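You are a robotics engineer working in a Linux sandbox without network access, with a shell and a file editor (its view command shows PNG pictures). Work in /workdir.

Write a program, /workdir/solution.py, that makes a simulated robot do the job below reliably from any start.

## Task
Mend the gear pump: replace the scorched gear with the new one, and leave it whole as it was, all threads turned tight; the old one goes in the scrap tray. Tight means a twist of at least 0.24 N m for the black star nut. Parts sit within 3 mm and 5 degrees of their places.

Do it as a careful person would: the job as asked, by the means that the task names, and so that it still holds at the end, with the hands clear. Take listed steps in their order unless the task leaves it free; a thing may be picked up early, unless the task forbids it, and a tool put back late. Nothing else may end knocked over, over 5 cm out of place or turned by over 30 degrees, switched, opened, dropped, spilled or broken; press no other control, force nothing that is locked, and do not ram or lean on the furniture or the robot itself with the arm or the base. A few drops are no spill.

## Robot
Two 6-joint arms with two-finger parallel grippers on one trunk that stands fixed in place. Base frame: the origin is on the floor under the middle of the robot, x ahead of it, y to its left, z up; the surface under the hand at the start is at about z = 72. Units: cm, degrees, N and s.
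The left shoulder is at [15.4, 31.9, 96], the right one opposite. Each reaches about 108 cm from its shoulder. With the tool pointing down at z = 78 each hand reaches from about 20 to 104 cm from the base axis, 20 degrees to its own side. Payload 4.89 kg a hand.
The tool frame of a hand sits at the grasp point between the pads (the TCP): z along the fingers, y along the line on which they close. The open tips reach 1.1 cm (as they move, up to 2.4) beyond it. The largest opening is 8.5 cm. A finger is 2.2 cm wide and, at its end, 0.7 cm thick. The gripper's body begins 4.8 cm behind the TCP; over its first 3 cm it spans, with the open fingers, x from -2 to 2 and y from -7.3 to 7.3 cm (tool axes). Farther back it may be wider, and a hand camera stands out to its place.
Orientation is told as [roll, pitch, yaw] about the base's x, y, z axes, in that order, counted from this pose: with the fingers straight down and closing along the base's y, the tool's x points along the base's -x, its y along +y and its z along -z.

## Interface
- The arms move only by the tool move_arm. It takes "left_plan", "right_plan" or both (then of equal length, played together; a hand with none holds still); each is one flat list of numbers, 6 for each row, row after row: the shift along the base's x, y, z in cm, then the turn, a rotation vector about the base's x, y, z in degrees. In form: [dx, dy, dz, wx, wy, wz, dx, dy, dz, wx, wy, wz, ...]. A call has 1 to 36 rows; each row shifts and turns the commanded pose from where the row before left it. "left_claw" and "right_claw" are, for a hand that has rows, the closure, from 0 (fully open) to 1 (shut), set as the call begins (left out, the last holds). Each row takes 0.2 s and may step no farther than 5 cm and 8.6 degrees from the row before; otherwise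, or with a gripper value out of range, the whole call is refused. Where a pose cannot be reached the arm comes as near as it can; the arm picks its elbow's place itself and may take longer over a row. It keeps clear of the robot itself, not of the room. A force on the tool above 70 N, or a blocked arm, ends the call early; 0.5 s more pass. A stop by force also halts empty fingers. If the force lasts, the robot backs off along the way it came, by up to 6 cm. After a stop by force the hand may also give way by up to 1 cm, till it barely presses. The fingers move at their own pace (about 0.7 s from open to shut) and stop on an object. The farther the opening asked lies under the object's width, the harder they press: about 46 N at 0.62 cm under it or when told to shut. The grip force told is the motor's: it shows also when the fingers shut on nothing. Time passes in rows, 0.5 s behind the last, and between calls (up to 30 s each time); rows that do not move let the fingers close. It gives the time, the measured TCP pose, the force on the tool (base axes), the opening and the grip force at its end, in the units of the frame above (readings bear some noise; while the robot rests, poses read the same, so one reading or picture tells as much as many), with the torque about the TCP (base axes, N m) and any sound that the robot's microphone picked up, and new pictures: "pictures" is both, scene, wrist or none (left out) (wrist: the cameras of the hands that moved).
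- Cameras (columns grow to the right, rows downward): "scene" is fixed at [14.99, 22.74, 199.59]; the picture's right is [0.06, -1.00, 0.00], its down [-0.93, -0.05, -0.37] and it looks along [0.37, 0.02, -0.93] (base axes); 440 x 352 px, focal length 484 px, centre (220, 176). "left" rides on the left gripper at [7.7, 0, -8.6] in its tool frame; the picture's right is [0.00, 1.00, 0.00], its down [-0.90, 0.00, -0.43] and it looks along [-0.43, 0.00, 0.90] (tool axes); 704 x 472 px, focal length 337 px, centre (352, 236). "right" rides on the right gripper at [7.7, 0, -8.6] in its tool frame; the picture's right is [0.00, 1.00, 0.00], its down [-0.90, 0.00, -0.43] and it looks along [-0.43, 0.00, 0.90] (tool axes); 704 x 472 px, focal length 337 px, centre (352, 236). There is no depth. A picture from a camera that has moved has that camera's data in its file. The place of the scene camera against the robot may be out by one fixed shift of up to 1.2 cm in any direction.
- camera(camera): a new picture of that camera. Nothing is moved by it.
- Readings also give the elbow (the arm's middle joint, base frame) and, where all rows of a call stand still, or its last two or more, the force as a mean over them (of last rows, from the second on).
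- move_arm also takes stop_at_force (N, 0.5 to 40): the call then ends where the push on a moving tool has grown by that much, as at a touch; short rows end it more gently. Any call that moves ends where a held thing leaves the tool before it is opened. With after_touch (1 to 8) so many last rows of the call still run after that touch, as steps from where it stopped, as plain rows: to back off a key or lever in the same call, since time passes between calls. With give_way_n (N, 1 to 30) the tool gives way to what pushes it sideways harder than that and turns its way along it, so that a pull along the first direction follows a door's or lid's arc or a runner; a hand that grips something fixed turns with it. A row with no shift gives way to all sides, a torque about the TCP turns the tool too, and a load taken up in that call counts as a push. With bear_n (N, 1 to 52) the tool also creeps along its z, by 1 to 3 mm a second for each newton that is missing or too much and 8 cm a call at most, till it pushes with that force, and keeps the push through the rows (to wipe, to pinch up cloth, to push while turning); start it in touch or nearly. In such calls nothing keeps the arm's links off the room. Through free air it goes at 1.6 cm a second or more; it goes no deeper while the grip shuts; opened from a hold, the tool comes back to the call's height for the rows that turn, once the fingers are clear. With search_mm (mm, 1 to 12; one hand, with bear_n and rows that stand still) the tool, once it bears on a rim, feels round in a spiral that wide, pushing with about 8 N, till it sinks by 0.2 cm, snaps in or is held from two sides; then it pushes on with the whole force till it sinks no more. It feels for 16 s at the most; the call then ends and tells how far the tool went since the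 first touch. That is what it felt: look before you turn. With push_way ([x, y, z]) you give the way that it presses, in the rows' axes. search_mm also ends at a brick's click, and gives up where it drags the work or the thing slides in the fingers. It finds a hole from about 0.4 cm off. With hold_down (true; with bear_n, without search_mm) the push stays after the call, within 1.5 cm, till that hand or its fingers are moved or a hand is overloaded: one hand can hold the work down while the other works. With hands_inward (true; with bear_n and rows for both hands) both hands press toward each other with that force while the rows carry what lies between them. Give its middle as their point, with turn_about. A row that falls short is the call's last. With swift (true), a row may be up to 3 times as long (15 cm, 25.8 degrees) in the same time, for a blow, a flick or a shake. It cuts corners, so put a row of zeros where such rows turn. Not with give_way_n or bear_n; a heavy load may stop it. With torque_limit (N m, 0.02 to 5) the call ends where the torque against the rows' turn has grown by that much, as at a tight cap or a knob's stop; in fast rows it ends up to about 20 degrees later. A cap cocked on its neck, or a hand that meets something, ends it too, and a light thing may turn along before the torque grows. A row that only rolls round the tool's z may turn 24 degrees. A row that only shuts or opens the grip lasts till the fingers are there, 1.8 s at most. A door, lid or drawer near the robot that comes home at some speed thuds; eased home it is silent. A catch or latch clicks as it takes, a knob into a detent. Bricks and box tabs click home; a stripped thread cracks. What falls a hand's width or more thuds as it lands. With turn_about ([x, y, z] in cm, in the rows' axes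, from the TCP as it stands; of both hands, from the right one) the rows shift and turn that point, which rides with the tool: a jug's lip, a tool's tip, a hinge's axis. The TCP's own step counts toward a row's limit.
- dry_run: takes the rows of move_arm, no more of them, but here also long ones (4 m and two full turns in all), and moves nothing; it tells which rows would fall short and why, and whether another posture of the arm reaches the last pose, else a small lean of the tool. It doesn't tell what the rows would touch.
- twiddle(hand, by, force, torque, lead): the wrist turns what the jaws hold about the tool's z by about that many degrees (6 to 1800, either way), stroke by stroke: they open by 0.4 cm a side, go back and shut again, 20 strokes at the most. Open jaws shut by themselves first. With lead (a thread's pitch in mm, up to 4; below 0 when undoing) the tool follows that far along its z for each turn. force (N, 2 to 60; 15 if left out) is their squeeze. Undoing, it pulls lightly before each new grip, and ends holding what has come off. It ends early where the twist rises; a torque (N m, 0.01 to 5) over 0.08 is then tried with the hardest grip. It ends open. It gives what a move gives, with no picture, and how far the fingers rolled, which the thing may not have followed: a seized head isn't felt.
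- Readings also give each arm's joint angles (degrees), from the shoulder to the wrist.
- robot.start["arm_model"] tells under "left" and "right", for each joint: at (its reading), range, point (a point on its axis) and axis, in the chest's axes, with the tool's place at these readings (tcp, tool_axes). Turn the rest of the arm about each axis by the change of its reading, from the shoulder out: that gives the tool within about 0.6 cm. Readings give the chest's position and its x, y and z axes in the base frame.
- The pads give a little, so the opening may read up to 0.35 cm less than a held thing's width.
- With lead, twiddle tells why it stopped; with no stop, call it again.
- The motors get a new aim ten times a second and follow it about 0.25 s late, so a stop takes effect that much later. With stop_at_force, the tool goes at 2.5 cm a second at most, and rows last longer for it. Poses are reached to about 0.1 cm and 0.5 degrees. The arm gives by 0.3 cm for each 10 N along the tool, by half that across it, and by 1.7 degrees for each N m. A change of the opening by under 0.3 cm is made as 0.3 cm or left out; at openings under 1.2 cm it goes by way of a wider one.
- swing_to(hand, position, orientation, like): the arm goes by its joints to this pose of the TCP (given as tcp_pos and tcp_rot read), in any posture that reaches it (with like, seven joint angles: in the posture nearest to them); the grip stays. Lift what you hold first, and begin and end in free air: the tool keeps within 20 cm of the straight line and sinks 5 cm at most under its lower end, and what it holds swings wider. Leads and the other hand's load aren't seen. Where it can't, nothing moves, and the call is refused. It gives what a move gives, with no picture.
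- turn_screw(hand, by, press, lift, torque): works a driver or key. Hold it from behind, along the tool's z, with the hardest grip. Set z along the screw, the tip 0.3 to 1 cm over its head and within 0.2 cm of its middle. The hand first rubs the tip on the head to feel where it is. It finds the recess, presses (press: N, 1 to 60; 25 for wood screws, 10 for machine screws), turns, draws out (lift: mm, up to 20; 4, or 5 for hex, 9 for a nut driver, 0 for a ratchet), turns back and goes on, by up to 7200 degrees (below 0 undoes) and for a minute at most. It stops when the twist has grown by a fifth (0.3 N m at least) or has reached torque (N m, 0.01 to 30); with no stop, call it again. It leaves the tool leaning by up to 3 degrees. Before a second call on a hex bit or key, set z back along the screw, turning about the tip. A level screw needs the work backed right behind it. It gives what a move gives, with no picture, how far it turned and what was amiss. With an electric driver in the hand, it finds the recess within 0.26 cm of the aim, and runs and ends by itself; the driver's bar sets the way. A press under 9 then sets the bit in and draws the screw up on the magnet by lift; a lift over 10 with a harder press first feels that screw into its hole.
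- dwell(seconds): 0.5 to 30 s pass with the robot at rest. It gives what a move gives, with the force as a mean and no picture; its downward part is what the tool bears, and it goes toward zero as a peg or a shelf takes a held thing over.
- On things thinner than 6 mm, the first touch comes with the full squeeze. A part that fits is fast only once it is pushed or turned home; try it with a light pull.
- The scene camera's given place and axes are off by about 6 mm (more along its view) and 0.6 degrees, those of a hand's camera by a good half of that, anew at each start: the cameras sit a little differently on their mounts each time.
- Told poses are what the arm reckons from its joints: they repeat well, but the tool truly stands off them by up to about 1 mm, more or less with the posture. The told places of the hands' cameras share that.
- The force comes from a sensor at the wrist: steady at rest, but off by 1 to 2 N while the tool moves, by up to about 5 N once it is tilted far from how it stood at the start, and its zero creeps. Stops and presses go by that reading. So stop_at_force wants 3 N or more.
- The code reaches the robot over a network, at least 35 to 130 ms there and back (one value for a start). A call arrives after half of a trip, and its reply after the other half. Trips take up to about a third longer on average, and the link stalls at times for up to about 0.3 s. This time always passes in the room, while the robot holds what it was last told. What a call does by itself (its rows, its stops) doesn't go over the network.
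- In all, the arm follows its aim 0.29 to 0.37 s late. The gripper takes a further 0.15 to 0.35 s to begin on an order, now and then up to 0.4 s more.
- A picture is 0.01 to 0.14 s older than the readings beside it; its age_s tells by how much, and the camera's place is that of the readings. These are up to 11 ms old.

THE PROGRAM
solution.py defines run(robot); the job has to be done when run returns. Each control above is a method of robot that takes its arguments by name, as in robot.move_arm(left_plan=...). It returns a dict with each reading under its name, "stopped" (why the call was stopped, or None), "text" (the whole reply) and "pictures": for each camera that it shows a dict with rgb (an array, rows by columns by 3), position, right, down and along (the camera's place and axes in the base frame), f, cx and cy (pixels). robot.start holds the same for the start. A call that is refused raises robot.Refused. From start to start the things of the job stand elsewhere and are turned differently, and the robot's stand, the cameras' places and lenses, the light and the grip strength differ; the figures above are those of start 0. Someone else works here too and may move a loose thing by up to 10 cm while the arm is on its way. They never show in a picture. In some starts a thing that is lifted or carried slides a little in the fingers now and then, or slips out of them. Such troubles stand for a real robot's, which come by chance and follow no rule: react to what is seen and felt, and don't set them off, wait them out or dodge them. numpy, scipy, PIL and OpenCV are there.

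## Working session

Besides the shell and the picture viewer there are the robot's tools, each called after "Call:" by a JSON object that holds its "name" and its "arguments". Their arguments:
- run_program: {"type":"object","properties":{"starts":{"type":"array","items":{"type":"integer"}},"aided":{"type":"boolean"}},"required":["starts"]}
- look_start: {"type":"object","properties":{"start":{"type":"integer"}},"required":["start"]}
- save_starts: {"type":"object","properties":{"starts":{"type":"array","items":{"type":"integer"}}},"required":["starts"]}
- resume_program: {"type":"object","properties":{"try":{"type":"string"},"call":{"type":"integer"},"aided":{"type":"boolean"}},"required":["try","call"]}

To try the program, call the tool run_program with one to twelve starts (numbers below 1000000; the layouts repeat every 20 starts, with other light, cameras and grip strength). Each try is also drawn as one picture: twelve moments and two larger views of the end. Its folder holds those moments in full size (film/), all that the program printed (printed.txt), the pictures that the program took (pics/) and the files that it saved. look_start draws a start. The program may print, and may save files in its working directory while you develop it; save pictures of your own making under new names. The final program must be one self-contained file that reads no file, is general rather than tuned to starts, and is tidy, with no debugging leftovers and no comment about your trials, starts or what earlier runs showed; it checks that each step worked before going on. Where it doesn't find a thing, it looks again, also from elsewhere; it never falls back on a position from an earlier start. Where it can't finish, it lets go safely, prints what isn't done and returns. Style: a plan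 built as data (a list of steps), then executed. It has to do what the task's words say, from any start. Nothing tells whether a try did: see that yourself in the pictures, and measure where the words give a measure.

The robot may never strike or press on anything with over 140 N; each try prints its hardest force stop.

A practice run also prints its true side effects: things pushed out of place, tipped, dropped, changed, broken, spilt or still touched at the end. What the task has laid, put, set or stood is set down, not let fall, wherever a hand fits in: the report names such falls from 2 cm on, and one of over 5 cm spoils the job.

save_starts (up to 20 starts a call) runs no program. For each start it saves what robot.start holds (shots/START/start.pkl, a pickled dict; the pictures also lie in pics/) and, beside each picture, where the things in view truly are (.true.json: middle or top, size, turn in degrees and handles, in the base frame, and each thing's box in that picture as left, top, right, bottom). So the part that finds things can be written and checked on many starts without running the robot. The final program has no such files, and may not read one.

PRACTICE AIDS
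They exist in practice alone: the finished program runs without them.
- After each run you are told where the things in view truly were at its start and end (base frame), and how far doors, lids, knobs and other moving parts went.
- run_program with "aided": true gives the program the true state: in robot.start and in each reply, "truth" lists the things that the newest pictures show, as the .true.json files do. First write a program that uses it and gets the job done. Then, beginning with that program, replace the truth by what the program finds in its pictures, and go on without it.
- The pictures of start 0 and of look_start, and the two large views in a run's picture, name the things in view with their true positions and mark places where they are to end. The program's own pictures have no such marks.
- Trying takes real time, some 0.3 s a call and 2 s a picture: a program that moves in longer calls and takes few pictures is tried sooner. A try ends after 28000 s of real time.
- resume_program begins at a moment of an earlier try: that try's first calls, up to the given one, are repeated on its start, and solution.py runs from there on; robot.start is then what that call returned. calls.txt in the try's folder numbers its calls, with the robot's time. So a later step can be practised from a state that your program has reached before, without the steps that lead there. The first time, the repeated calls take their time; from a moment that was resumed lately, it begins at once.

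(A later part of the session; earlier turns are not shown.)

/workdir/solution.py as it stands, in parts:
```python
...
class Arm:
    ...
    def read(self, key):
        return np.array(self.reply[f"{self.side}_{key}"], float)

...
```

```bash
cd /workdir && cat src/p3_arm.py && sed -n 1,330p src/p4_job.py
```

```text
# ---------------------------------------------------------------- moving


class Trouble(Exception):
    """A step did not work out; it may be tried again."""


class Blocked(Trouble):
    """The arm itself has met something; that way is not tried again."""


class OutOfReach(Trouble):
    """The arm has come only as near to a pose as it can."""


def rows_between(origin, goal, step, angle):
    """Straight rows from one place and turn to another. The last row is short, which makes the arm land exactly."""
    shift, swing = np.subtract(goal, origin)
    count = int(max(1, np.ceil(np.linalg.norm(shift) / step), np.ceil(np.linalg.norm(swing) / angle)))
    shares = list(np.linspace(0, 1, count + 1))
    long = max(np.linalg.norm(shift) / 0.3, np.linalg.norm(swing) / 1.5) / count
    if long > 1.6:
        shares.insert(-1, 1 - 1 / (count * long))
    turns = Rotation.from_euler("xyz", [origin[1] + share * swing for share in shares], degrees=True)
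    return np.c_[np.outer(np.diff(shares), shift), (turns[1:] * turns[:-1].inv()).as_rotvec(degrees=True)]


class Arm:
    """One arm. It keeps track of the commanded pose, from which the robot counts its rows."""

    WIDEST = 8.5
    ROLL_RANGE = 160.0
    SHOULDER = (15.4, 31.9)  # of the left arm; close under it, the hand would meet the trunk

    def __init__(self, robot, side):
        self.robot, self.side, self.reply = robot, side, robot.start
        self.place = self.turn = None
        self.reach = {}  # what the dry runs have told since the last move
        self.adopt()

    def read(self, key):
        return np.array(self.reply[f"{self.side}_{key}"], float)

    @property
    def hand(self):
        """The measured pose of the TCP, with z pointing up while the fingers point down."""
        return pose(self.read("tcp_pos"), self.read("tcp_rot"))

    @property
    def gap(self):
        return float(self.read("finger_gap"))

    @property
    def yaw_range(self):
        """The yaws between which the wrist can roll while the fingers point down."""
        shoulder = self.read("joint angles")[0]
        return -self.ROLL_RANGE - shoulder, self.ROLL_RANGE - shoulder

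    def adopt(self):
        """Count from the measured pose from now on."""
        self.place, self.turn = self.read("tcp_pos"), self.read("tcp_rot")
        joints = self.read("joint angles")
        wound = joints[6] - joints[0]
        self.turn[2] = wound + wrap(self.turn[2] - wound)

    def play(self, rows, gap=None, **options):
        """Play rows; returns why they were stopped, or None."""
        self.reach = {}
        rows = np.diff(np.round(np.cumsum(rows, axis=0), 2), axis=0, prepend=0)  # the robot counts in hundredths
        if gap is not None:
            options[f"{self.side}_claw"] = float(1 - gap / self.WIDEST)
        for first in range(0, len(rows), 36):
            options[f"{self.side}_plan"] = np.ravel(rows[first:first + 36]).astype(float).tolist()
            try:
                self.reply = self.robot.move_arm(**options)
            except self.robot.Refused as refusal:
                self.adopt()
                raise Trouble(f"a move was refused ({refusal})") from refusal
            if self.reply["stopped"]:
                self.adopt()
                break
        return self.reply["stopped"]

    def move(self, place=None, turn=None, step=4.0, angle=7.5, **options):
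        """Move to a pose; returns why the move was stopped, or None."""
        origin = self.place, self.turn
        self.place = self.place if place is None else np.array(place, float)
        self.turn = self.turn if turn is None else np.array(turn, float)
        stopped = self.play(rows_between(origin, (self.place, self.turn), step, angle), **options)
        if "blocked" in str(stopped):
            self.play(rows_between((self.place, self.turn), origin, 2.0, 4.0))
            self.adopt()
            raise Blocked(stopped)
        return stopped

    def go(self, place=None, turn=None, **options):
        """Move through free air, and check the arrival."""
        stopped = self.move(place, turn, **options)
        if stopped:
            raise Trouble(f"a move was stopped ({stopped})")
        off = self.read("tcp_pos") - self.place
        if np.linalg.norm(off) > 1.5:
            self.adopt()
            raise OutOfReach("a pose is out of reach")
        if np.linalg.norm(off[:2]) > 0.3:
            goal, self.place = self.place, self.place + off * (1, 1, 0)
            self.move(goal, stop_at_force=12)

    def land(self, place, turn):
        """Come to a pose by a short slanting step, which the arm follows best, and correct what is left."""
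        for _ in range(3):
            self.go(np.add(place, (0.22, 0.22, 0.1)), turn, step=2.0)
            self.go(place, turn)
            off, skew = self.read("tcp_pos") - place, wrap(self.read("tcp_rot") - turn)
            if np.abs(off[:2]).max() < 0.045 and np.abs(skew).max() < 0.45:
                break
            self.place = self.place + off * (0.7, 0.7, 0)
            self.turn = self.turn + np.where(np.abs(skew) < 0.45, 0, 0.7 * skew)

    def feel(self, place, force, step=0.3):
        """Go gently to a place; returns whether something was touched on the way."""
        turn = self.turn
        touched = bool(self.move(place, step=step, stop_at_force=force))
        self.turn = turn
        return touched

    def lower(self, z, force, step=0.2):
        """Go straight down to a height; returns whether something was touched on the way."""
        x, y, _ = self.place
        touched = self.feel((x, y, z), force, step)
        self.place[:2] = x, y
        return touched

    def roll(self, yaw, lead=0.0, angle=20.0, **options):
        """Roll the upright hand to a yaw while following a thread; returns why it was stopped, or None."""
        by = yaw - self.turn[2]
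        count = int(max(1, np.ceil(abs(by) / angle)))
        self.place, self.turn = self.place + (0, 0, lead * by / 360), self.turn + (0, 0, by)
        return self.play([(0, 0, lead * by / 360 / count, 0, 0, by / count)] * count, **options)

    def set_gap(self, gap):
        self.play([np.zeros(6)], gap)

    def reaches(self, hand):
        """Whether the arm can come down to a pose of the hand, and a little beyond."""
        place, turn = hand[:3, 3], turn_of(hand)
        key = tuple(np.rint([*place / 2, *turn / 10]))
        if key not in self.reach and np.linalg.norm(place[:2] - self.SHOULDER) > 19:
            way = [(self.place, self.turn), (place + (0, 0, 12), (0, 0, turn[2])), (place + (0, 0, 12), turn),
                   (place - (0, 0, 1), turn), (place - (2, 0, 1), turn)]
            rows = np.vstack([rows_between(*leg, 99, 90) for leg in zip(way, way[1:])])
            self.reach[key] = "short" not in self.robot.dry_run(**{f"{self.side}_plan": rows.ravel().tolist()})["text"]
        return self.reach.get(key, False)


# ---------------------------------------------------------------- the job

BENCH_Z = 72.0  # about; the pictures of the pump give the exact height
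GOOD, LOOSE = 0.5, 0.35  # agreement from which a large thing, or a part in any attitude, counts as seen
BLUE, RED, WOOD = (215, 22, 0.28), (0, 14, 0.4), (30, 16, 0.16)
IN_HOLDER, IN_TRAY, JUST_ABOVE = upright(0, 0, 1.0), upright(0, 0, 0.4), upright(0, 0, 0.1)
GEAR_SEATS = [upright(side * SHAFT_X, 0, GEAR_Z) for side in SIDES]
BY_THE_TEETH = (3.6, (0.8, 2.4))  # a gear's width there, and between which heights
PITCH = 0.125  # of the studs' thread
SEATED_TWIST, TIGHT_TWIST, PROOF_TWIST = 0.25, 0.5, 0.34
REST = (30, -62, 106)  # of the right hand
LOOKOUTS = [(38, 22, 112), (38, 2, 112), (38, 42, 112), (52, 22, 112), (30, 12, 108)]
CALIBRATION_VIEWS = [((0, 0, 20), (0, 0, 0)), ((0, 3, 16), (0, 25, 0)), ((0, -2, 16), (0, -15, 0)),
                     ((0, 0, 16), (0, 0, 90)), ((0, 0, 16), (0, 0, -90))]
SURVEY_VIEWS = [((-4, 14, 34), (0, 15, 0)), ((-4, -14, 34), (0, 15, 0)), ((2, 0, 36), (0, 25, 0)),
                ((14, -7, 34), (0, 22, 0)), ((14, 11, 34), (0, 22, 0))]
GEAR_VIEWS = [(0, 0, -90), (0, 0, 0), (0, 15, 0)]
PROBES = [(0, 0), (0, 0), *[(r * np.cos(a), r * np.sin(a)) for r, count in ((0.11, 6), (0.22, 10))
                            for a in np.linspace(0, 2 * np.pi, count, endpoint=False)]]


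@dataclass
class Part:
    """A thing that is handled."""
    name: str
    shape: Shape
    frame: Wireframe
    size: tuple  # half its length, half its width, its height
    width: float  # between the pads
    opening: float  # of the jaws around it
    band: tuple  # heights between which the pads hold it
    grasp: float  # height of the TCP
    seat: np.ndarray = None  # its pose on the pump
    entry: float = 0.0  # height above the seat at which it first meets the pump
    place: np.ndarray = None  # its pose when last seen; None while that is unknown
    spot: np.ndarray = None  # the pose that is kept free for it on the bench
    doubtful: bool = False  # whether it may lie otherwise than its pose tells, even upside down
    fallen: bool = False  # whether it has yet to be taken up after a fall
    misses: tuple = ()  # poses of the hand from which it could not be taken where it lies now

    @property
    def flat(self):
        return self.shape.period == 180

    @property
    def waist(self):
        return sum(self.band) / 2

    @property
    def good(self):
        """The agreement from which it counts as seen."""
        return 0.55 if self.flat else 0.42

    @property
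    def parking(self):
        """Where it is best put down, counted from the pump: heavy parts off its ends, light ones out of their way."""
        return [(-3, 19), (-3, -19)] if self.flat else [(14, 6)]

    @property
    def tips(self):
        """The angles from upright at which it can lie at rest."""
        return (0, 32, 117) if self.shape is GEAR else (0, 90, 180)

    @property
    def solid(self):
        return (0, 0, *self.size[:2], 0.6, 0, self.size[2])

    @property
    def solids(self):
        return GEAR_SOLIDS if self.shape is GEAR else [self.solid]

    @property
    def level(self):
        return tilt_of(self.place) < 0.2

    def fits(self, hand, width, band):
        """Whether the pads get hold of it from a pose in its own frame, while the rest of the hand stays off it."""
        core = (0, 0, self.size[0] - 0.6, 3, 0, *band) if self.flat else post(0, 0.6, *band)
        pads = moved(hand, cloud((0, 0, 1.1, 0, 0, -finger_reach(width), 0), 0.2))
        points = moved(hand, hand_points(width + 0.5))
        return distance_to(core, pads).min() < -0.3 and all(
            distance_to(solid, points).min() > 0.1 for solid in [*self.shape.solids, (*self.solid[:6], self.band[0])])


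@dataclass
class Grasp:
    """A way to take a part. Only from a plain one can it be fitted; after any other it is put down first."""
    hand: np.ndarray
    opening: float
    width: float
    plain: bool = False
    rest: np.ndarray = None  # how the part is put down, counted from its spot
    yaw: float = 0.0  # of the hand as it does so
    lying: np.ndarray = None  # the part's pose, rolled so that the jaws shut along its y
    cost: float = 0.0


def all_parts():
    nut = (NUT, LOOSE_NUT, (1.7, 1.7, 2.1), 3.25, 4.6, (0.9, 2.1), 3.2)
    gear = (GEAR, LOOSE_GEAR, (1.9, 1.9, 5.0), 1.2, 3.5, (2.4, 5.0), 5.2)
    cover = (COVER, LOOSE_COVER, (5.8, 2.6, 2.6), 5.2, 7.4, (0, 2.2), 2.6)
    plate = (PLATE, LOOSE_PLATE, (6.0, 2.9, 0.8), 5.8, 7.4, (0, 0.8), 2.15)
    return {part.name: part for part in (
        Part("wear plate", *plate, upright(0, 0, PLATE_Z), STUD_Z - PLATE_Z),
        Part("cover", *cover, upright(0, 0, COVER_Z), STUD_Z - COVER_Z),
        Part("first nut", *nut, upright(-STUD_X, 0, NUT_Z), 1.3),
        Part("second nut", *nut, upright(STUD_X, 0, NUT_Z), 1.3),
        Part("drive gear", *gear),
        Part("scorched gear", *gear),
        Part("new gear", *gear, entry=PLATE_Z - GEAR_Z))}


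class Scene:
    """What is known of the bench and the things on it, and where that leaves room for the hand."""

    def __init__(self, arm):
        self.arm = arm
        self.parts = all_parts()
        self.bench_z = BENCH_Z
        self.pump = self.tray = self.holder = self.bench = None

    def obstacles(self, but=None, spots=False):
        """Pose and solid of every known thing but one part, and on request of the spots that are kept free."""
        things = [(self.pump, [BASE, *BODY, *STUDS]), (self.tray, TRAY_WALLS), (self.holder, HOLDER.solids[:1])]
        for part in self.parts.values():
            if part is not but:
                things += [(part.place, part.solids), (part.spot if spots else None, [part.solid])]
        return [(where, solid) for where, solids in things if where is not None for solid in solids]

    def clearance(self, part, points, spots=False):
        """How far each point is from the nearest known thing but this part."""
        return np.min([distance_to(solid, moved(np.linalg.inv(where), points))
                       for where, solid in self.obstacles(part, spots)], axis=0)

    def highest(self, but):
        return max(moved(where, cloud(solid, 99))[:, 2].max() for where, solid in self.obstacles(but))

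    def in_open_air(self, hand, points):
        """Whether points of the hand keep off whatever stands round the bare bench, and the arm behind it too."""
        depth = self.bench.beyond(points)
        doubtful = points[points[:, 2] - self.bench_z < 3 * (depth - 1)] * (1, 1, 0) + (0, 0, self.bench_z + 0.4)
        return ((self.clearance(None, doubtful) < 4).all() and hand[0, 2] > -0.45
                and moved(hand, (0, 0, WRIST_Z))[1] < max(self.tray[1, 3], self.holder[1, 3]) + 3)

    def could_lie(self, part, poses, slack):
        """At which of many poses a part could rest: on the bench or near a thing, in neither, and not in its twin."""
        rim = part.frame.hull
        points = (rim @ poses[:, :3, :3].transpose(0, 2, 1) + poses[:, None, :3, 3]).reshape(-1, 3)
        apart = np.minimum(self.clearance(part, points), points[:, 2] - self.bench_z)
        for socket in (self.pump @ part.seat, self.holder @ IN_HOLDER) if part.shape is GEAR else ():
            apart[distance_to(SOCKET, moved(np.linalg.inv(socket), points)) < 0] = 0
        nearest, middles = apart.reshape(len(poses), len(rim)).min(axis=1), poses[:, :3] @ (*part.frame.middle, 1)
        possible = (np.abs(nearest - 1.3) < 1.3 + slack) & (middles[:, 0] > self.bench.front - 2)
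        for twin in self.parts.values():
            if twin is not part and twin.shape is part.shape and twin.place is not None:
                possible &= np.linalg.norm(middles - moved(twin.place, twin.frame.middle), axis=1) > 2
        return possible

    def levelled(self, part, found):
        """A fitted pose, made exact if the part stands level on the bench, in the holder or on the pump."""
        if part.shape is PLATE and found[2, 2] < 0:
            found = found @ part.frame.flip
        if tilt_of(found) < (3 if part.flat else 8):
            x, y, z = found[:3, 3]
            if part.shape is NUT and np.linalg.norm((x, y) - moved(self.pump, part.seat[:3, 3])[:2]) < 0.4:
                return upright(x, y, z, turn_of(found)[2])
            for height in (0, IN_HOLDER[2, 3], GEAR_Z) if part.shape is GEAR else (0, part.seat[2, 3]):
                if abs(z - self.bench_z - height) < 0.28:
                    return upright(x, y, self.bench_z + height, turn_of(found)[2])
        return found

    def on_pump(self, part):
        x, y, z = moved(np.linalg.inv(self.pump) @ part.place, (0, 0, part.waist))
        return abs(x) < 7 and abs(y) < 4 and z > 5

    def off_seat(self, part):
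        """How far an upright part is beside its seat, and how far above it."""
        shift = part.place[:3, 3] - moved(self.pump, part.seat[:3, 3])
        return (np.linalg.norm(shift[:2]) if part.level else np.inf), shift[2]

    def on_stud(self, part):
        return part.shape is NUT and self.off_seat(part)[0] < 0.4

    def seated(self, part):
        beside, above = self.off_seat(part)
        return beside < 0.25 and abs(above) < 0.3

    def in_tray(self, part):
        x, y, z = moved(np.linalg.inv(self.tray) @ part.place, (0, 0, part.size[2] / 2))
        return abs(x) < 5.5 and abs(y) < 4 and z < 3.5

    # ---- room for the hand

    def usual_yaw(self, part):
        return 0.0 if part.shape is NUT else wrap(turn_of(self.pump)[2] + 90, 180) - 90

    def is_free(self, part, spot, spots):
        """Whether a pose on the bench is bare, leaves room for the hand, and is within the arm's reach."""
        ground = moved(spot, cloud((0, 0, part.size[0] + 1.5, part.opening / 2 + 1.5, 0, 0.3, 0.3), 0.7))
        if not self.bench.is_bare(ground).all() or self.clearance(part, ground, spots).min() < 1.3:
            return False
        hand = spot @ upright(0, 0, part.grasp)
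        points = moved(hand, hand_points(part.opening))
        return self.clearance(part, points, spots).min() > 1 and self.in_open_air(hand, points) and self.arm.reaches(hand)

    def free_spots(self, part):
        """Poses on the bench, some way apart, at which a part can be put down; those kept for others come last."""
        given = [] if part.spot is None or not self.is_free(part, part.spot, True) else [part.spot]
        yield from given
        shifts = sorted(product(range(-30, 31, 2), range(-34, 35, 2)),
                        key=lambda shift: np.hypot(*np.subtract(part.parking, shift).T).min())
        for spots, (x, y) in product((True, False), shifts):
            spot = upright(self.pump[0, 3] + x, self.pump[1, 3] + y, self.bench_z, self.usual_yaw(part))
            if all(np.linalg.norm(spot - other) > 5 for other in given) and self.is_free(part, spot, spots):
                given.append(spot)
                yield spot

    def keep_spot(self, part):
        part.spot = next(self.free_spots(part), None)
        if part.spot is None:
            raise Trouble(f"there is no room to put the {part.name} down")

    def has_room(self, part, hand, grasp):
        """Whether the hand can come to a pose along its own axis and shut there, touching nothing else."""
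        low, high = self.arm.yaw_range
        if tilt_of(hand) > 56 or not low < turn_of(hand)[2] < high or any(
                np.linalg.norm((hand - miss) * (3, 3, 3, 1)) < 1 for miss in part.misses):
            return False
        stages = [(grasp.width, 0), (grasp.opening, 0), (grasp.opening, 2), (grasp.opening, 4)]
        points = moved(hand, np.vstack([hand_points(gap) + (0, 0, back) for gap, back in stages]))
        return (points[:, 2].min() > self.bench_z and self.clearance(part, points).min() > 0.1
                and self.in_open_air(hand, points))

    def plain_grasp(self, part):
        """The grasp from straight above at the middle of a level part."""
        yaw = usual = self.usual_yaw(part)
        if part.flat:
            yaw += wrap(turn_of(part.place)[2] - usual, 180)
            yaw += 180 * (yaw < self.arm.yaw_range[0])
        return Grasp(upright(*moved(part.place, (0, 0, part.grasp)), yaw), part.opening, part.width, True, np.eye(4), usual)

    def is_handy(self, part):
        """Whether a part lies so that it can be taken with the plain grasp."""
        if not part.level:
            return False
        grasp = self.plain_grasp(part)
        return self.on_stud(part) or (part.shape is GEAR and self.on_pump(part)) or self.has_room(part, grasp.hand, grasp)

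    def other_grasps(self, part, lying, leans=(0, 20, 37, 45, 53)):
        """The ways to take a part that lies at a pose, across its y or, if that stands up, across its z."""
        (length, across, third), holds = lying[:3, :3].T, [(part.width, part.band)] + [BY_THE_TEETH] * (part.shape is GEAR)
        if abs(across[2]) > 0.75:
            across, third, holds = third, across, [(part.size[2], (0, part.size[2]))]
        for y, (width, band) in product((across, -across), holds):
            z = np.array([0, 0, 1]) - y[2] * y
            z, base = z / np.linalg.norm(z), np.eye(4)
            base[:3, :3] = np.column_stack([np.cross(y, z), y, z])
            square = wrap(-np.degrees(np.arctan2(length @ z, length @ base[:3, 0])), 90)
            shifts = np.arange(-3, 4) * 1.5 if part.flat else (0, 0.4, 0.8)
            for lean, shift, back in product({square, *leans, *np.negative(leans)}, shifts, np.arange(6) / 5):
                hand = base @ pose((0, 0, 0), (0, lean, 0))
                up = hand[:3, 2]
                hand[:3, 3] = (moved(lying, (0, 0, sum(band) / 2)) + (part.grasp - part.waist) * up
                               + shift * np.copysign(1, up @ length) * length + back * np.copysign(1, up @ third) * third)
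                for play in (1.8, 0.9) if part.fits(np.linalg.inv(lying) @ hand, width, band) else ():
                    cost = (3 * abs(shift) / part.size[0] + abs(lean - square) / 20 + abs(lean) / 45 + 3 * back - play / 2
                            + abs(turn_of(hand)[2] - self.usual_yaw(part)) / 180)
                    grasp = Grasp(hand, width + play, width, lying=lying, cost=cost)
                    if self.has_room(part, hand, grasp):
                        yield grasp
                        break

    def rests(self, part, spot, tip):
        """The poses in which a part can lie on a spot, tipped by an angle."""
        for spin, side in product(range(0, 360, 180 if part.flat and not tip else 90), SIDES if tip else (1,)):
            rest = pose((0, 0, 0), (0, side * tip, spin))
            rest[:3, 3] -= *moved(rest, part.frame.middle)[:2], moved(rest, part.frame.points)[:, 2].min()
            yield spot @ rest

    def leads_on(self, part, spot, rest):
        """Whether a part that lies at a pose on a spot can be taken and put down there nearer to upright."""
        nearer = [other for tip in part.tips if tip < tilt_of(rest) - 1 for other in self.rests(part, spot, tip)]
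        return not nearer or any(
            self.has_room(part, JUST_ABOVE @ other @ np.linalg.inv(rest) @ grasp.hand, grasp) and self.arm.reaches(grasp.hand)
            for grasp in self.other_grasps(part, rest, (20, 45)) for other in nearer)

    def choose_grasp(self, part):
        """The plain grasp, or else another; round parts are taken with level jaws if there is room for that."""
        if self.is_handy(part):
            return self.plain_grasp(part)
        level = np.degrees(np.arctan2(part.place[2, 1], part.place[2, 0]))
        choices = [[level], [level + 15, level - 15], [level + 30, level - 30]]
        for rolls in [[0]] if part.flat else choices if abs(part.place[2, 2]) < 0.9 else [level + np.arange(0, 180, 30)]:
            grasps = [grasp for roll in rolls for grasp in self.other_grasps(part, part.place @ upright(0, 0, 0, roll))]
            grasp = self.first_useful(part, sorted(grasps, key=lambda grasp: grasp.cost))
            if grasp:
                return grasp
        return None

    def first_useful(self, part, grasps):
        """Of some grasps, the first with which a part can be put down as near to upright as it gets; keeps that spot."""
        spots = list(islice(self.free_spots(part), 20)) if grasps else []
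        for tip, spot in product(part.tips, spots):
            rests = list(self.rests(part, spot, tip))
            for grasp in grasps:
                hands = [(rest, rest @ np.linalg.inv(grasp.lying) @ grasp.hand) for rest in rests]
                for rest, hand in sorted(hands, key=lambda pair: abs(turn_of(pair[1])[2] - turn_of(grasp.hand)[2])):
                    if not self.has_room(part, JUST_ABOVE @ hand, grasp):
                        continue
                    if not self.leads_on(part, spot, rest):
                        rests = [other for other in rests if other is not rest]
                    elif self.arm.reaches(grasp.hand) and self.arm.reaches(hand):
                        part.spot, grasp.yaw = spot, turn_of(hand)[2]
                        grasp.rest = np.linalg.inv(spot) @ rest @ np.linalg.inv(grasp.lying) @ part.place
                        return grasp
        return None


class Job(Scene):
    """The looking and handling that the steps are made of, and the steps themselves."""

    def __init__(self, robot):
        super().__init__(Arm(robot, "left"))
        self.robot = robot
        self.rng = np.random.default_rng(0)
        self.mount = np.zeros(6)
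        self.first_views = None  # of the bench, before anything was touched
        self.at_a_loss = False  # whether the last survey, from the usual places, did not show what was sought
        self.held = self.grasp = self.grip = None  # the part in the hand, how it was taken, and its pose in the hand
        self.aloft = False  # whether the hand alone bears that part
```

```bash
cd /workdir && sed -n 330,853p src/p4_job.py | head -c 29500
```

```text
        self.aloft = False  # whether the hand alone bears that part

    # ---- looking

    def look(self):
        picture = self.robot.camera(camera="left")["pictures"]["left"]
        view = View(picture, self.mount, self.arm.hand, self.arm.gap)
        if self.bench is not None:
            view.screens.append((BODY, self.pump))
        return view

    def spot_by_colour(self, view, shape, colour, z, radius, near, within):
        """The best match of a shape standing on the bench, among the patches of its colour at a height."""
        fits = [locate(view, shape, upright(x, y, self.bench_z), radius, cell=0.2)
                for x, y, _ in patches(view, colour, self.bench_z + z) if np.hypot(x - near[0], y - near[1]) < within]
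        return max(fits, key=lambda fit: fit[1], default=(None, 0.0))

    def find_pump(self):
        for place in LOOKOUTS:
            self.arm.go(place, (0, 10, 0), gap=Arm.WIDEST)
            pump, score = self.spot_by_colour(self.look(), WHOLE_PUMP, BLUE, 0.8, 7, (0, 0), 110)
            if score > GOOD:
                self.pump = pump
                return
        raise Trouble("the pump is not to be seen")

    def measure_pump(self):
        """See the pump from several sides, and fit its pose together with the camera's mount."""
        self.find_pump()
        views = []
        for shift, turn in CALIBRATION_VIEWS:
            self.arm.go(moved(self.pump, shift), turn)
            views.append(self.look())
            if len(views) == 1:
                self.pump, _ = locate(views[0], WHOLE_PUMP, self.pump, 2.5, 10)

        def layout(x):
            for view in views:
                view.set_mount(x[:6])
            return [(view, WHOLE_PUMP, upright(*x[6:])) for view in views]

        x = refine(layout, [0] * 6 + [*self.pump[:3, 3], turn_of(self.pump)[2]],
                   [0.3] * 3 + [0.35] * 3 + [1, 1, 1, 3], (16, 12, 8, 6, 4, 3, 2, 1.5, 1.5))
        if min(view.agreement(shape, where)[0] for view, shape, where in layout(x)) < GOOD:
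            raise Trouble("the views of the pump do not agree")
        self.mount, self.pump, self.bench_z = x[:6], upright(*x[6:]), x[8]
        for part in self.parts.values():
            if part.seat is not None:
                part.place = self.pump @ part.seat
        self.parts["drive gear"].place, self.parts["scorched gear"].place = (self.pump @ seat for seat in GEAR_SEATS)

    def survey(self):
        """Look over the bench, from other places after a failure, and note where the tray and the holder stand."""
        views, tray, holder = [], (self.tray, GOOD), (self.holder, 0.78)
        middle, stray = self.pump[:3, 3], self.rng.uniform((0, -4, -5), (4, 4, 0)) * self.at_a_loss
        self.at_a_loss = not self.at_a_loss
        for shift, turn in SURVEY_VIEWS:
            with suppress(OutOfReach):
                self.travel(middle + shift + stray, turn, gap=Arm.WIDEST)
            views.append(self.look())
            tray = max(tray, self.spot_by_colour(views[-1], TRAY, RED, 2.0, 4, middle, 40), key=lambda fit: fit[1])
            holder = max(holder, self.spot_by_colour(views[-1], HOLDER, WOOD, 1.8, 3, middle, 40), key=lambda fit: fit[1])
        self.tray, self.holder = tray[0], holder[0]
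        return views

    def map_bench(self):
        """Map the bare bench, and choose a spot on it for each part that has to come off."""
        self.first_views = self.survey()
        if self.tray is None or self.holder is None:
            raise Trouble("the tray or the gear's holder is not to be seen")
        self.bench, self.at_a_loss = Bench(self.pump[:3, 3], self.first_views), False
        self.parts["new gear"].place = self.holder @ IN_HOLDER
        for part in self.parts.values():
            if part.seat is not None:
                self.keep_spot(part)

    def find_tray(self):
        for shift, turn in [((0, 0, 17), self.arm.turn), ((2, 0, 27), (0, 5, 0)), ((-4, -8, 30), (0, 15, 0))]:
            self.travel(self.tray[:3, 3] + shift, turn)
            tray, score = self.spot_by_colour(self.look(), TRAY, RED, 2.0, 4, self.tray[:3, 3], 20)
            if score > GOOD - 0.1:
                self.tray = tray
                return
        raise Trouble("the scrap tray is not to be seen")

    def inspect_gears(self):
        """Tell which gear in the open pump is the scorched one."""
        drive, scorched, new = (self.parts[f"{kind} gear"] for kind in ("drive", "scorched", "new"))
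        for turn in GEAR_VIEWS:
            self.travel(moved(self.pump, (0, 0, 16)), turn)
            view = self.look()
            places, scores = zip(*[locate(view, GEAR, self.pump @ seat, 0.3) for seat in GEAR_SEATS])
            brown = [redness(view, place) for place in places]
            if min(scores) > scorched.good and abs(brown[0] - brown[1]) > 0.06:
                drive.place, scorched.place = (places[k] for k in np.argsort(brown))
                scorched.seat = new.seat = GEAR_SEATS[np.argmax(brown)]
                return
        raise Trouble("the scorched gear cannot be told from the other")

    def inspect_pocket(self):
        """See that the pocket is empty, and how the new gear has to be turned to mesh with the other."""
        gear = self.parts["new gear"]
        x = gear.seat[0, 3]
        for turn in GEAR_VIEWS:
            self.travel(moved(self.pump, (0, 0, 16)), turn)
            view = self.look()
            other, score = locate(view, GEAR, self.pump @ upright(-x, 0, GEAR_Z), 0.3)
            if score > GOOD and view.agreement(OPEN_PUMP, self.pump)[0] > GOOD:
                gear.seat = upright(x, 0, GEAR_Z, GEAR.period / 2 - turn_of(np.linalg.inv(self.pump) @ other)[2])
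                return
        raise Trouble("the drive gear is not to be seen")

    def see_nut(self, nut):
        """Note how high a nut stands on its stud; returns whether it is there."""
        view, seat, rise = self.look(), self.pump @ nut.seat, 0.4
        eye = view.camera[:3, 3]
        for radius in (1.0, 0.3):
            found, score = locate(view, NUT, seat @ upright(0, 0, rise), radius)
            ray = moved(found, (0, 0, 2.1)) - eye
            rise = eye[2] + ray[2] * ((seat[:2, 3] - eye[:2]) @ ray[:2]) / (ray[:2] @ ray[:2]) - 2.1 - seat[2, 3]
        if score > nut.good:
            nut.place = upright(*moved(seat, (0, 0, rise)), turn_of(found)[2])
        return score > nut.good

    def look_down_on(self, part):
        """Hover over a level part with open jaws and note where exactly it is; returns whether it is there."""
        hand = self.plain_grasp(part).hand
        self.travel(hand[:3, 3] + (0, 0, 6), turn_of(hand), gap=part.opening)
        if self.on_stud(part):
            return self.see_nut(part)
        found, score = locate(self.look(), part.shape, part.place, 2.0, 15 if part.flat else 180)
        if score > part.good + 0.07:
            part.place = found
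        return score > part.good + 0.07

    def look_round(self, part, guess):
        """See a part slantwise from three sides and note how it lies; returns whether it is there."""
        middle = moved(guess, (0, 0, part.waist))
        views, z = [], max(middle[2] + 12, self.highest(None) + 2.5)
        for yaw in (0, 115, -125):
            for aside, back in product((0, 3, -3, 6, -6, 9, -9), (9, 6, 3, 0)):
                hand = upright(*middle[:2], z, yaw) @ upright(-back, aside, 0)
                if self.in_open_air(hand, moved(hand, hand_points(Arm.WIDEST))) and self.arm.reaches(hand):
                    self.travel(hand[:3, 3], (0, 0, yaw), gap=Arm.WIDEST)
                    views.append(self.look())
                    break
        if len(views) < 2:
            return False
        close = (*middle[:2], moved(guess, part.frame.hull)[:, 2].min() + 0.5) + self.rng.normal(size=(15000, 3)) * (2, 2, 0.8)
        fits = self.make_out(part, views, np.vstack([self.places_round(middle, (-5, -5), (5, 5), 30000), close]), [guess])
        if not fits or fits[0][1] < LOOSE:
            return False
        flipped = [fits[0][0] @ part.frame.flip @ upright(0, 0, 0, part.shape.period * k / 4) for k in range(1 if part.flat else 4)]
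        found, _ = max([fits[0], *(fit_freely(views, part.frame, start) for start in flipped)], key=lambda fit: fit[1])
        part.place, part.doubtful = self.levelled(part, found), False
        return True

    def make_out(self, part, views, places, hints):
        """The likeliest poses of a part among the things that are known, each with its support."""
        for view in views:
            view.screens[1:] = [([solid], where) for where, solid in self.obstacles(part) if solid[6] - solid[5] > 1]
        return locate_loose(views, part.frame, places, hints, partial(self.could_lie, part), self.rng)

    def places_round(self, middle, low, high, count):
        """Random places between two corners, counted from a middle: on the bench, or on something that stands there."""
        heights = self.bench_z + self.rng.choice([0, 0, 2.5, STUD_Z], count) * self.rng.random(count)
        return np.c_[middle[:2] + self.rng.uniform(low, high, (count, 2)), heights]

    def search_for(self, part):
        """Survey the bench for a part that has been moved or has fallen: the likeliest poses, then its usual ones."""
        views, places = self.survey(), self.places_round(self.pump[:3, 3], (-21, -32), (21, 40), 600000)
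        for view, earlier in zip(views, self.first_views):
            view.compare(earlier, self.bench_z)
            places = places[~view.is_stale(places) | (self.rng.random(len(places)) < 0.45)]
        hints = [self.pump @ part.seat, *{"new gear": [self.holder @ IN_HOLDER],
                                          "scorched gear": [self.tray @ IN_TRAY]}.get(part.name, [])]
        return [found for found, score in self.make_out(part, views, places, hints) if score > LOOSE - 0.13] + hints

    def find(self, part):
        """See where exactly a part is."""
        if part.place is not None and not part.doubtful and self.is_handy(part) and self.look_down_on(part):
            return
        if part.place is None or not self.look_round(part, part.place):
            if not any(self.look_round(part, guess) for guess in self.search_for(part)):
                raise Trouble(f"the {part.name} is not to be seen")
        self.at_a_loss = False
        if self.is_handy(part):
            self.look_down_on(part)

    # ---- handling

    def travel(self, place, turn, gap=None):
        """Go to a pose by way of a height at which hand and load clear everything, and come down with care."""
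        arm, load = self.arm, hand_points(0)
        if self.held:
            load = np.vstack([hand_points(self.grasp.width), moved(self.grip, cloud(self.held.solid, 99))])
        turns = [np.multiply(either, share) for either in (arm.turn, turn) for share in (0, 0.5, 1)]
        clear = self.highest(self.held) - min(moved(pose((0, 0, 0), each), load)[:, 2].min() for each in turns) + 0.9
        if np.linalg.norm(arm.place[:2] - place[:2]) > 0.5 or np.abs(turn - arm.turn).max() > 5:
            if arm.place[2] < clear:
                arm.go((*arm.place[:2], clear), step=3.0)
            above = (*place[:2], max(clear, place[2]))
            if max(np.hypot(*arm.turn[:2]), np.hypot(*turn[:2])) > 26:
                arm.go(None, (0, 0, arm.turn[2]), angle=5.0)
                arm.go(above, (0, 0, turn[2]))
                arm.go(above, turn, angle=3.0)
            arm.go(above, turn, step=4.8, gap=gap)
        if place[2] < min(clear, arm.place[2]) - 0.1:
            arm.go(place, turn, step=0.5, gap=gap, stop_at_force=12)
        elif gap is not None or np.linalg.norm(arm.place - place) > 0.05:
            arm.go(place, turn, gap=gap)

    def hand_pose(self, goal, yaw):
        """Place and turn of the hand that put the held part at a goal, with the yaw nearest to the one given."""
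        period = self.held.shape.period
        spin = wrap(yaw - turn_of(goal @ np.linalg.inv(self.grip))[2]) if self.grasp.plain else 0
        if self.held.shape is not NUT:
            spin = period * round(spin / period)
        hand = goal @ upright(0, 0, 0, spin) @ np.linalg.inv(self.grip)
        turn = turn_of(hand)
        turn[2] = yaw + wrap(turn[2] - yaw)
        return hand[:3, 3], turn

    def pick(self, part):
        """Shut the jaws on a part that has just been seen."""
        grasp = self.choose_grasp(part)
        if grasp is None:
            raise Trouble(f"the fingers cannot get at the {part.name}")
        place, turn, grip = grasp.hand[:3, 3], turn_of(grasp.hand), np.linalg.inv(grasp.hand) @ part.place
        self.travel(moved(grasp.hand, (0, 0, 5)), turn, gap=grasp.opening)
        if self.arm.feel(place, 6, step=0.4):
            part.misses += (grasp.hand,)
            raise Trouble(f"the fingers met something on their way to the {part.name}")
        if grasp.plain:
            found, score = locate(self.look(), part.shape, part.place, 0.6, 4 if part.flat else 8)
            if score < part.good or np.linalg.norm(found[:2, 3] - place[:2]) > 0.35:
                raise Trouble(f"the {part.name} is not between the fingers")
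            x, _, z = moved(np.linalg.inv(self.arm.hand), found[:3, 3])
            grip = upright(x, 0, z, 0 if part.flat else turn_of(found)[2] - turn[2])
        self.held, self.grasp, self.grip = part, grasp, grip
        self.arm.set_gap(0)
        self.check_held()

    def holds(self):
        return abs(self.arm.gap - self.grasp.width) < 0.5

    def check_held(self):
        if not self.holds():
            raise Trouble(f"the {self.held.name} is not in the hand")

    def see_grip(self):
        """Note how the part sits in the hand now; returns whether that could be seen."""
        self.check_held()
        grip, score = locate_in_hand(self.look(), self.held.shape if self.grasp.plain else self.held.frame, self.grip)
        if score > self.held.good - 0.07:
            self.grip = grip
        return score > self.held.good - 0.07

    def lift(self):
        """Draw the held part straight off what it sits on."""
        height = self.bench_z + STUD_Z + 0.3 - (self.arm.hand @ self.grip)[2, 3] if self.on_pump(self.held) else 2.0
        if self.arm.feel(self.arm.place + (0, 0, np.clip(height, 0.5, 4.6)), 20, step=0.5):
            raise Trouble(f"the {self.held.name} does not come away")
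        self.aloft = True
        self.check_held()

    def release(self):
        """Open the jaws and draw the hand back along its axis."""
        self.held.fallen, self.held.misses, self.held, self.aloft = False, (), None, False
        self.arm.set_gap(self.grasp.opening)
        self.arm.go(moved(pose(self.arm.place, self.arm.turn), (0, 0, 6)), step=1.5)

    def set_down(self, goal):
        """Carry the held part to a pose, lower it till it touches, and let go."""
        part = self.held
        place, turn = self.hand_pose(goal, self.grasp.yaw)
        self.travel(place + (0, 0, 3), turn)
        self.see_grip()
        place, turn = self.hand_pose(goal, turn[2])
        self.arm.go(place + (0, 0, 3), turn, step=0.5, stop_at_force=12)
        if not (self.arm.lower(place[2] + 0.8, 5, step=0.5) or self.arm.lower(place[2] - 1.5, 4, step=0.15)):
            raise Trouble(f"the {part.name} meets nothing to rest on")
        self.check_held()
        if self.arm.place[2] > place[2] + 0.7 and self.see_grip():
            now, meant = (moved(where, cloud(part.solid, 99))[:, 2].min() for where in (self.arm.hand @ self.grip, goal))
            if now > meant + 0.7:
                self.bench.strike_off(moved(goal, cloud(part.solid, 0.2)))
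                raise Trouble(f"something lies where the {part.name} was to go")
        part.place, part.doubtful = goal, not self.grasp.plain
        self.release()

    def insert(self, yaw, rest=0.0):
        """Lower the held part onto the pump till it is at most rest above its seat, trying round if it catches."""
        part = self.held
        seat = self.pump @ part.seat
        place, turn = self.hand_pose(seat, yaw)
        self.travel(place + (0, 0, part.entry + 0.8), turn)
        for x, y in PROBES:
            if not self.see_grip():
                break
            place, turn = self.hand_pose(upright(x, y, 0) @ seat, turn[2])
            self.arm.land(place + (0, 0, part.entry + 0.5), turn)
            self.arm.lower(place[2] + rest - 0.45, 5)
            self.check_held()
            if self.arm.read("tcp_pos")[2] - place[2] < rest + 0.2:
                part.place, self.aloft = seat @ upright(0, 0, rest), False
                return
            self.arm.go((*self.arm.place[:2], place[2] + part.entry + 0.5), step=0.5)
        self.grasp.plain, self.grasp.rest = False, upright(0, 0, 0, turn_of(self.grip)[2])
        raise Trouble(f"the {part.name} needs a fresh grip")

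    def recover(self):
        """Get into a state from which a step can begin again."""
        self.arm.play([np.zeros(6)] * 4)
        if self.held and not (self.aloft and self.holds()):
            if self.aloft or not self.grasp.plain:
                self.held.place, self.held.fallen = None, True
            self.held, self.aloft = None, False
            self.arm.set_gap(self.grasp.opening)
        if self.arm.place[2] < self.bench_z + 20:
            self.arm.move(moved(pose(self.arm.place, self.arm.turn), (0, 0, 4)), step=1.0)
            if not self.held:
                self.arm.move((*self.arm.place[:2], self.bench_z + 24), step=3.0)

    def let_go(self):
        """Leave whatever is still in the hand resting on something, and draw back."""
        part = self.held
        if part:
            with suppress(Trouble):
                self.set_down(part.spot if self.on_pump(part) and part.spot is not None else part.place)
        if self.held:
            with suppress(Trouble):
                self.arm.lower(self.bench_z + 2, 5, step=0.5)
            self.aloft = False
        self.recover()

    # ---- the nuts

    def regrip(self, nut, rise, yaw):
        """Take the nut on its stud afresh, with the wrist wound to a yaw."""
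        self.arm.set_gap(nut.opening)
        self.arm.roll(yaw, angle=22.0)
        self.arm.go(moved(self.pump @ nut.seat, (0, 0, nut.grasp + rise)), (0, 0, yaw))
        self.arm.set_gap(0)
        self.check_held()

    def nut_rise(self, nut):
        """Open the jaws and see how far the nut stands above its seat."""
        self.arm.set_gap(nut.opening)
        if not self.see_nut(nut):
            raise Trouble(f"the {nut.name} is not on its stud")
        return self.off_seat(nut)[1]

    def caught(self):
        """Whether the thread holds the nut in the hand against a light pull."""
        before = self.arm.read("ft_force")[2]
        self.arm.move(self.arm.place + (0, 0, 0.3), step=0.15)
        if min(before, 0) - self.arm.read("ft_force")[2] < 3 and self.arm.read("ft_force")[2] > -4:
            return False
        self.arm.move(self.arm.place - (0, 0, 0.3), step=0.15)
        return True

    def unscrew(self, nut):
        low, high = self.arm.yaw_range
        rise = self.off_seat(nut)[1]
        for stroke in range(14):
            self.regrip(nut, rise, low)
            if self.arm.roll(high, PITCH, angle=22.0):
                raise Trouble(f"the {nut.name} does not turn")
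            rise += PITCH * (high - low) / 360
            if rise > 0.6 and not self.caught():
                if self.arm.feel(self.arm.place + (0, 0, 1.2), 12, step=0.4):
                    raise Trouble(f"the {nut.name} is still on its thread")
                self.grip[:3, :3], self.grip[:2, 3] = np.eye(3), 0
                self.arm.roll(0)
                return
            if stroke % 2:
                rise = self.nut_rise(nut)
        raise Trouble(f"the {nut.name} does not come off")

    def screw_down(self, nut):
        low, high = self.arm.yaw_range
        rise = self.off_seat(nut)[1]
        for _ in range(14):
            if rise > 0.6:
                self.arm.move(self.arm.place - (0, 0, 0.1))
            stopped = self.arm.roll(low, PITCH, angle=20.0 if rise > 0.25 else 10.0, torque_limit=SEATED_TWIST)
            rise = self.nut_rise(nut)
            if stopped and rise < 0.2:
                return
            self.regrip(nut, max(rise, 0.05), high)
        raise Trouble(f"the {nut.name} does not go down")

    # ---- the steps

    def clear_right_arm(self):
        right = Arm(self.robot, "right")
        right.go((*right.place[:2], max(right.place[2], REST[2])))
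        right.go(REST, (0, 0, 0))

    def take_off(self, name):
        """Take a part off the pump and leave it lying handy on the bench."""
        part = self.parts[name]
        for _ in range(6):
            if not self.held:
                self.find(part)
                if self.is_handy(part) and not self.on_pump(part):
                    return
            self.keep_spot(part)
            if not self.held:
                self.pick(part)
                if self.on_stud(part):
                    self.unscrew(part)
                self.lift()
            self.set_down(part.spot @ self.grasp.rest)
        raise Trouble(f"the {name} does not come to lie on the bench")

    def scrap(self, name):
        """Set a part down in the tray. If it has fallen in by itself, it is taken up again where that can be done."""
        part = self.parts[name]
        for _ in range(5):
            if not self.held:
                self.find(part)
                if self.in_tray(part) and not (part.fallen and len(part.misses) < 2 and self.choose_grasp(part)):
                    return
                self.pick(part)
                self.lift()
            if self.grasp.plain:
                self.find_tray()
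            self.set_down(self.tray @ IN_TRAY if self.grasp.plain else part.spot @ self.grasp.rest)
        raise Trouble(f"the {name} does not get into the tray")

    def put_on(self, name):
        """Fetch a part and fit it to the pump."""
        part = self.parts[name]
        for _ in range(7):
            if not self.held:
                self.find(part)
                if self.seated(part) and not part.fallen:
                    return
                self.pick(part)
                if not self.on_stud(part):
                    self.lift()
            if not self.grasp.plain:
                self.keep_spot(part)
                self.set_down(part.spot @ self.grasp.rest)
                continue
            if part.shape is not NUT:
                self.insert(self.usual_yaw(part))
            else:
                if self.aloft:
                    self.travel(moved(self.pump @ part.seat, (0, 0, part.grasp + 3.1)), (0, 0, 0))
                    self.arm.roll(self.arm.yaw_range[1])
                    self.insert(self.arm.turn[2], rest=0.8)
                self.screw_down(part)
            self.release()
        raise Trouble(f"the {name} does not come to sit in its place")

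    def tighten(self, name):
        """Turn a nut till it resists firmly, and prove with a fresh grip that it holds the twist."""
        nut = self.parts[name]
        self.put_on(name)
        self.pick(nut)
        for _ in range(8):
            self.regrip(nut, 0, 70)
            self.arm.roll(-38, angle=3.0, torque_limit=TIGHT_TWIST)
            self.regrip(nut, 0, 70)
            if self.arm.roll(34, angle=2.0, torque_limit=PROOF_TWIST) and abs(self.nut_rise(nut)) < 0.2:
                self.release()
                return
        raise Trouble(f"the {name} does not get tight")

    def withdraw(self):
        self.travel(self.pump[:3, 3] + (-3, 0, 24), (0, 0, 0), gap=Arm.WIDEST)
        if self.look().agreement(WHOLE_PUMP, self.pump)[0] < GOOD - 0.05:
            raise Trouble("the pump does not look whole")


PLAN = [
    ("move the right arm out of the way", Job.clear_right_arm),
    ("find and measure the pump", Job.measure_pump),
    ("map the bench", Job.map_bench),
    ("take off the first nut", Job.take_off, "first nut"),
    ("take off the second nut", Job.take_off, "second nut"),
    ("take off the cover", Job.take_off, "cover"),
    ("take off the wear plate", Job.take_off, "wear plate"),
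    ("inspect the gears", Job.inspect_gears),
    ("put the scorched gear in the scrap tray", Job.scrap, "scorched gear"),
    ("inspect the empty pocket", Job.inspect_pocket),
    ("fit the new gear", Job.put_on, "new gear"),
    ("fit the wear plate", Job.put_on, "wear plate"),
    ("fit the cover", Job.put_on, "cover"),
    ("screw on the second nut", Job.put_on, "second nut"),
    ("screw on the first nut", Job.put_on, "first nut"),
    ("tighten the second nut", Job.tighten, "second nut"),
    ("tighten the first nut", Job.tighten, "first nut"),
    ("withdraw and check the pump", Job.withdraw),
]


def carry_out(job, words, action, *arguments):
    """Do one step of the plan, beginning anew after trouble; returns whether it is done."""
    for _ in range(8):
        try:
            action(job, *arguments)
            return True
        except Trouble as trouble:
            print(f"Trouble with the step to {words}: {trouble}.")
            with suppress(Trouble):
                job.recover()
            if isinstance(trouble, Blocked):
                break
    return False


def run(robot):
    job = Job(robot)
    for number, step in enumerate(PLAN):
        if not carry_out(job, *step):
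            with suppress(Trouble):
                job.let_go()
            print("Not done: " + "; ".join(words for words, *_ in PLAN[number:]) + ".")
            return
    print("The pump is mended.")
```

```bash
cd /workdir && cp -r src dev/src_ctx7 && python dev/build.py final && wc solution.py && python -c "import ast;ast.parse(open('solution.py').read())" && cat dev/build.py && cat dev/tail.py
```

```text
1627 lines
 1626 10380 84440 solution.py
import sys,glob
s="".join(open(f).read() for f in sorted(glob.glob('/workdir/src/p*.py'),key=lambda f:f.replace('_','!')))
if 'final' not in sys.argv: s+=open('/workdir/dev/tail.py').read()
for f in sys.argv[1:]:
    if f.endswith('.py'): s+=open(f).read()
open('/workdir/solution.py','w').write(s); compile(s,'solution.py','exec'); print(len(s.split('\n')),'lines')


# ======== DEV TAIL (not part of the final program) ========
import pickle as _pk, functools as _ft, time as _tm
np.set_printoptions(suppress=True, precision=2, linewidth=250)
_log=open("log.txt","w",buffering=1); _S=dict(n=0,calls=0,depth=0,truth=[],job=None,prev={})
def _L(*a): print(" "*_S["depth"],*a,file=_log)
def _f(v):
    if isinstance(v,Part): return v.name
    if isinstance(v,Grasp): return f"G{_f(v.hand)} open{v.opening} plain={v.plain} rest{_f(v.rest)} yaw{v.yaw:.0f}"
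    if isinstance(v,np.ndarray) and len(v)>50: return f"[{len(v)}]"
    if isinstance(v,np.random.Generator): return ""
    if isinstance(v,Shape): return [k for k,x in globals().items() if x is v][0]
    if isinstance(v,np.ndarray) and v.shape==(4,4): return f"<{v[:3,3]} {turn_of(v).round(1)}>"
    if isinstance(v,(tuple,list)): return "("+", ".join(_f(x) for x in v)+")"
    if isinstance(v,(float,np.floating)): return f"{v:.2f}"
    if isinstance(v,(Job,View)): return ""
    return str(v)[:90]
def _trace(fn,enter):
    @_ft.wraps(fn)
    def w(*a,**k):
        head=fn.__name__+"("+" ".join(_f(x) for x in a if not callable(x) or isinstance(x,Shape))+")"
        if enter: _L(">",head)
        _S["depth"]+=1; t=_tm.process_time(); q=_S.get("quiet"); _S["quiet"]=q or fn.__name__ in("locate_in_hand","locate_loose")
        try: r=fn(*a,**k)
        except Exception as e: _S["depth"]-=1; _S["quiet"]=q; _L("!!",fn.__name__,repr(e)[:200]); raise
        _S["depth"]-=1; _S["quiet"]=q
        if not q and (r is not None or not enter): _L("=",head if not enter else fn.__name__,"->",_f(r),f"[{_tm.process_time()-t:.1f}s]" if _tm.process_time()-t>2 else "")
        return r
    return w
for _n,_v in list(vars(Job).items()):
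    if callable(_v) and _n not in("__init__","look","usual_yaw","grasp_pose","hand_pose","check_held","holds","travel","see") and not _n.startswith(("is_","obst","clearance")): setattr(Job,_n,_trace(_v,True))
for _n in ("choose_grasp","keep_spot"): setattr(Scene,_n,_trace(getattr(Scene,_n),True))
PLAN=[(s[0],getattr(Job,s[1].__name__),*s[2:]) for s in PLAN]
for _n in [n for n in ("locate","locate_in_hand","redness","locate_loose","fit_freely") if n in globals()]: globals()[_n]=_trace(globals()[_n],False)
_NAMES={"first nut":"black star nut","second nut":"black star nut","cover":"gear pump cover","wear plate":"bronze wear plate"}
def _held(r):
    j=_S["job"]
    if not(j and j.held and r.get("truth") and "left_tcp_pos" in r): return ""
    H=pose(r["left_tcp_pos"],r["left_tcp_rot"]); c=[t for t in r["truth"] if t["name"]==_NAMES.get(j.held.name,j.held.name) and "centre" in t]
    if not c: return "HELD unseen"
    t=min(c,key=lambda t:np.linalg.norm(t["centre"]-H[:3,3]))
    return f"HELD {moved(np.linalg.inv(H),t['centre'])} yaw {t['yaw']} tilt {t['tilt']}"
class _Robot:
    def __init__(s,r): s.r=r; s.start=r.start; s.Refused=r.Refused
    def __getattr__(s,name):
        def call(**k):
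            r=getattr(s.r,name)(**k); _S["calls"]+=1
            if name=="camera":
                _S["n"]+=1; j=_S["job"]; p=dict(r["pictures"][k["camera"]]); p.update(truth=r.get("truth"),tcp=j.arm.read("tcp_pos"),rot=j.arm.read("tcp_rot"),gap=j.arm.gap,mount=j.mount,pump=j.pump,grip=j.grip,held=j.held and j.held.name)
                _pk.dump(p,open(f"v{_S['n']:03d}.pkl","wb")); _L(f"PIC v{_S['n']:03d} #{_S['calls']}")
                for t in r.get("truth") or []:
                    if "centre" in t and t["name"] in("wooden gear holder","scrap tray","gear pump leaflet"):
                        o=_S["prev"].get(t["name"]); _S["prev"][t["name"]]=t["centre"]
                        if o and np.linalg.norm(np.subtract(o,t["centre"]))>.3: _L("MOVED",t["name"],o,t["centre"])
            elif name!="dry_run":
                side="right" if "right_plan" in k else "left"
                extra=[l[:160] for l in r["text"].split("\n") if not l.startswith(("left_","right_","chest","time_s","left joints","right joints"))]
                o=" ".join(f"{a[:6]}={_f(v)}" for a,v in k.items() if not a.endswith("plan"))
                _L(f"#{_S['calls']} t{r['time_s']:.0f} {name if name!='move_arm' else ''}{o} p{np.array(r[side+'_tcp_pos'])} r{np.array(r[side+'_tcp_rot'])} F{np.array(r[side+'_ft_force'])} Tz{r[side+'_torque'][2]} g{r[side+'_finger_gap']}/{r[side+'_grip_force']}",_held(r),*extra)
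            return r
        return call
def _snap(j,tag):
    _S["snap"]=_S.get("snap",0)+1; _L(f"SNAP s{_S['snap']:02d} {tag} lastpic v{_S['n']:03d}")
    _pk.dump(dict(tag=tag,n=_S["n"],pump=j.pump,tray=j.tray,holder=j.holder,bench_z=j.bench_z,bench=vars(j.bench),yaw_range=j.arm.yaw_range,first=_S.get("first"),parts={k:(p.place,p.spot,p.seat) for k,p in j.parts.items()},truth=j.arm.reply.get("truth")),open(f"s{_S['snap']:02d}.pk","wb"))
def _wrap(cls,n,after):
    f=getattr(cls,n)
    def w(s,*a):
        if not after and not(n=="choose_grasp" and s.is_handy(a[0])): _snap(s,f"{n}:{a[0].name}")
        r=f(s,*a)
        if after: _S["first"]=_S["n"]
        return r
    w.__name__=n; setattr(cls,n,w)
_wrap(Job,"search_for",0); _wrap(Scene,"choose_grasp",0); _wrap(Job,"map_bench",1)
PLAN=[(s[0],getattr(Job,s[1].__name__),*s[2:]) for s in PLAN]
_init=Job.__init__
def _init2(s,r): _S["job"]=s; _init(s,r)
Job.__init__=_init2
_run=run
def run(robot):
    try: _run(_Robot(robot))
    finally:
        j=_S["job"]; _L("END mount",j.mount,"pump",_f(j.pump)); _pk.dump((j.bench.bare,j.bench.corner) if j.bench else None,open("bench.pk","wb"))
```

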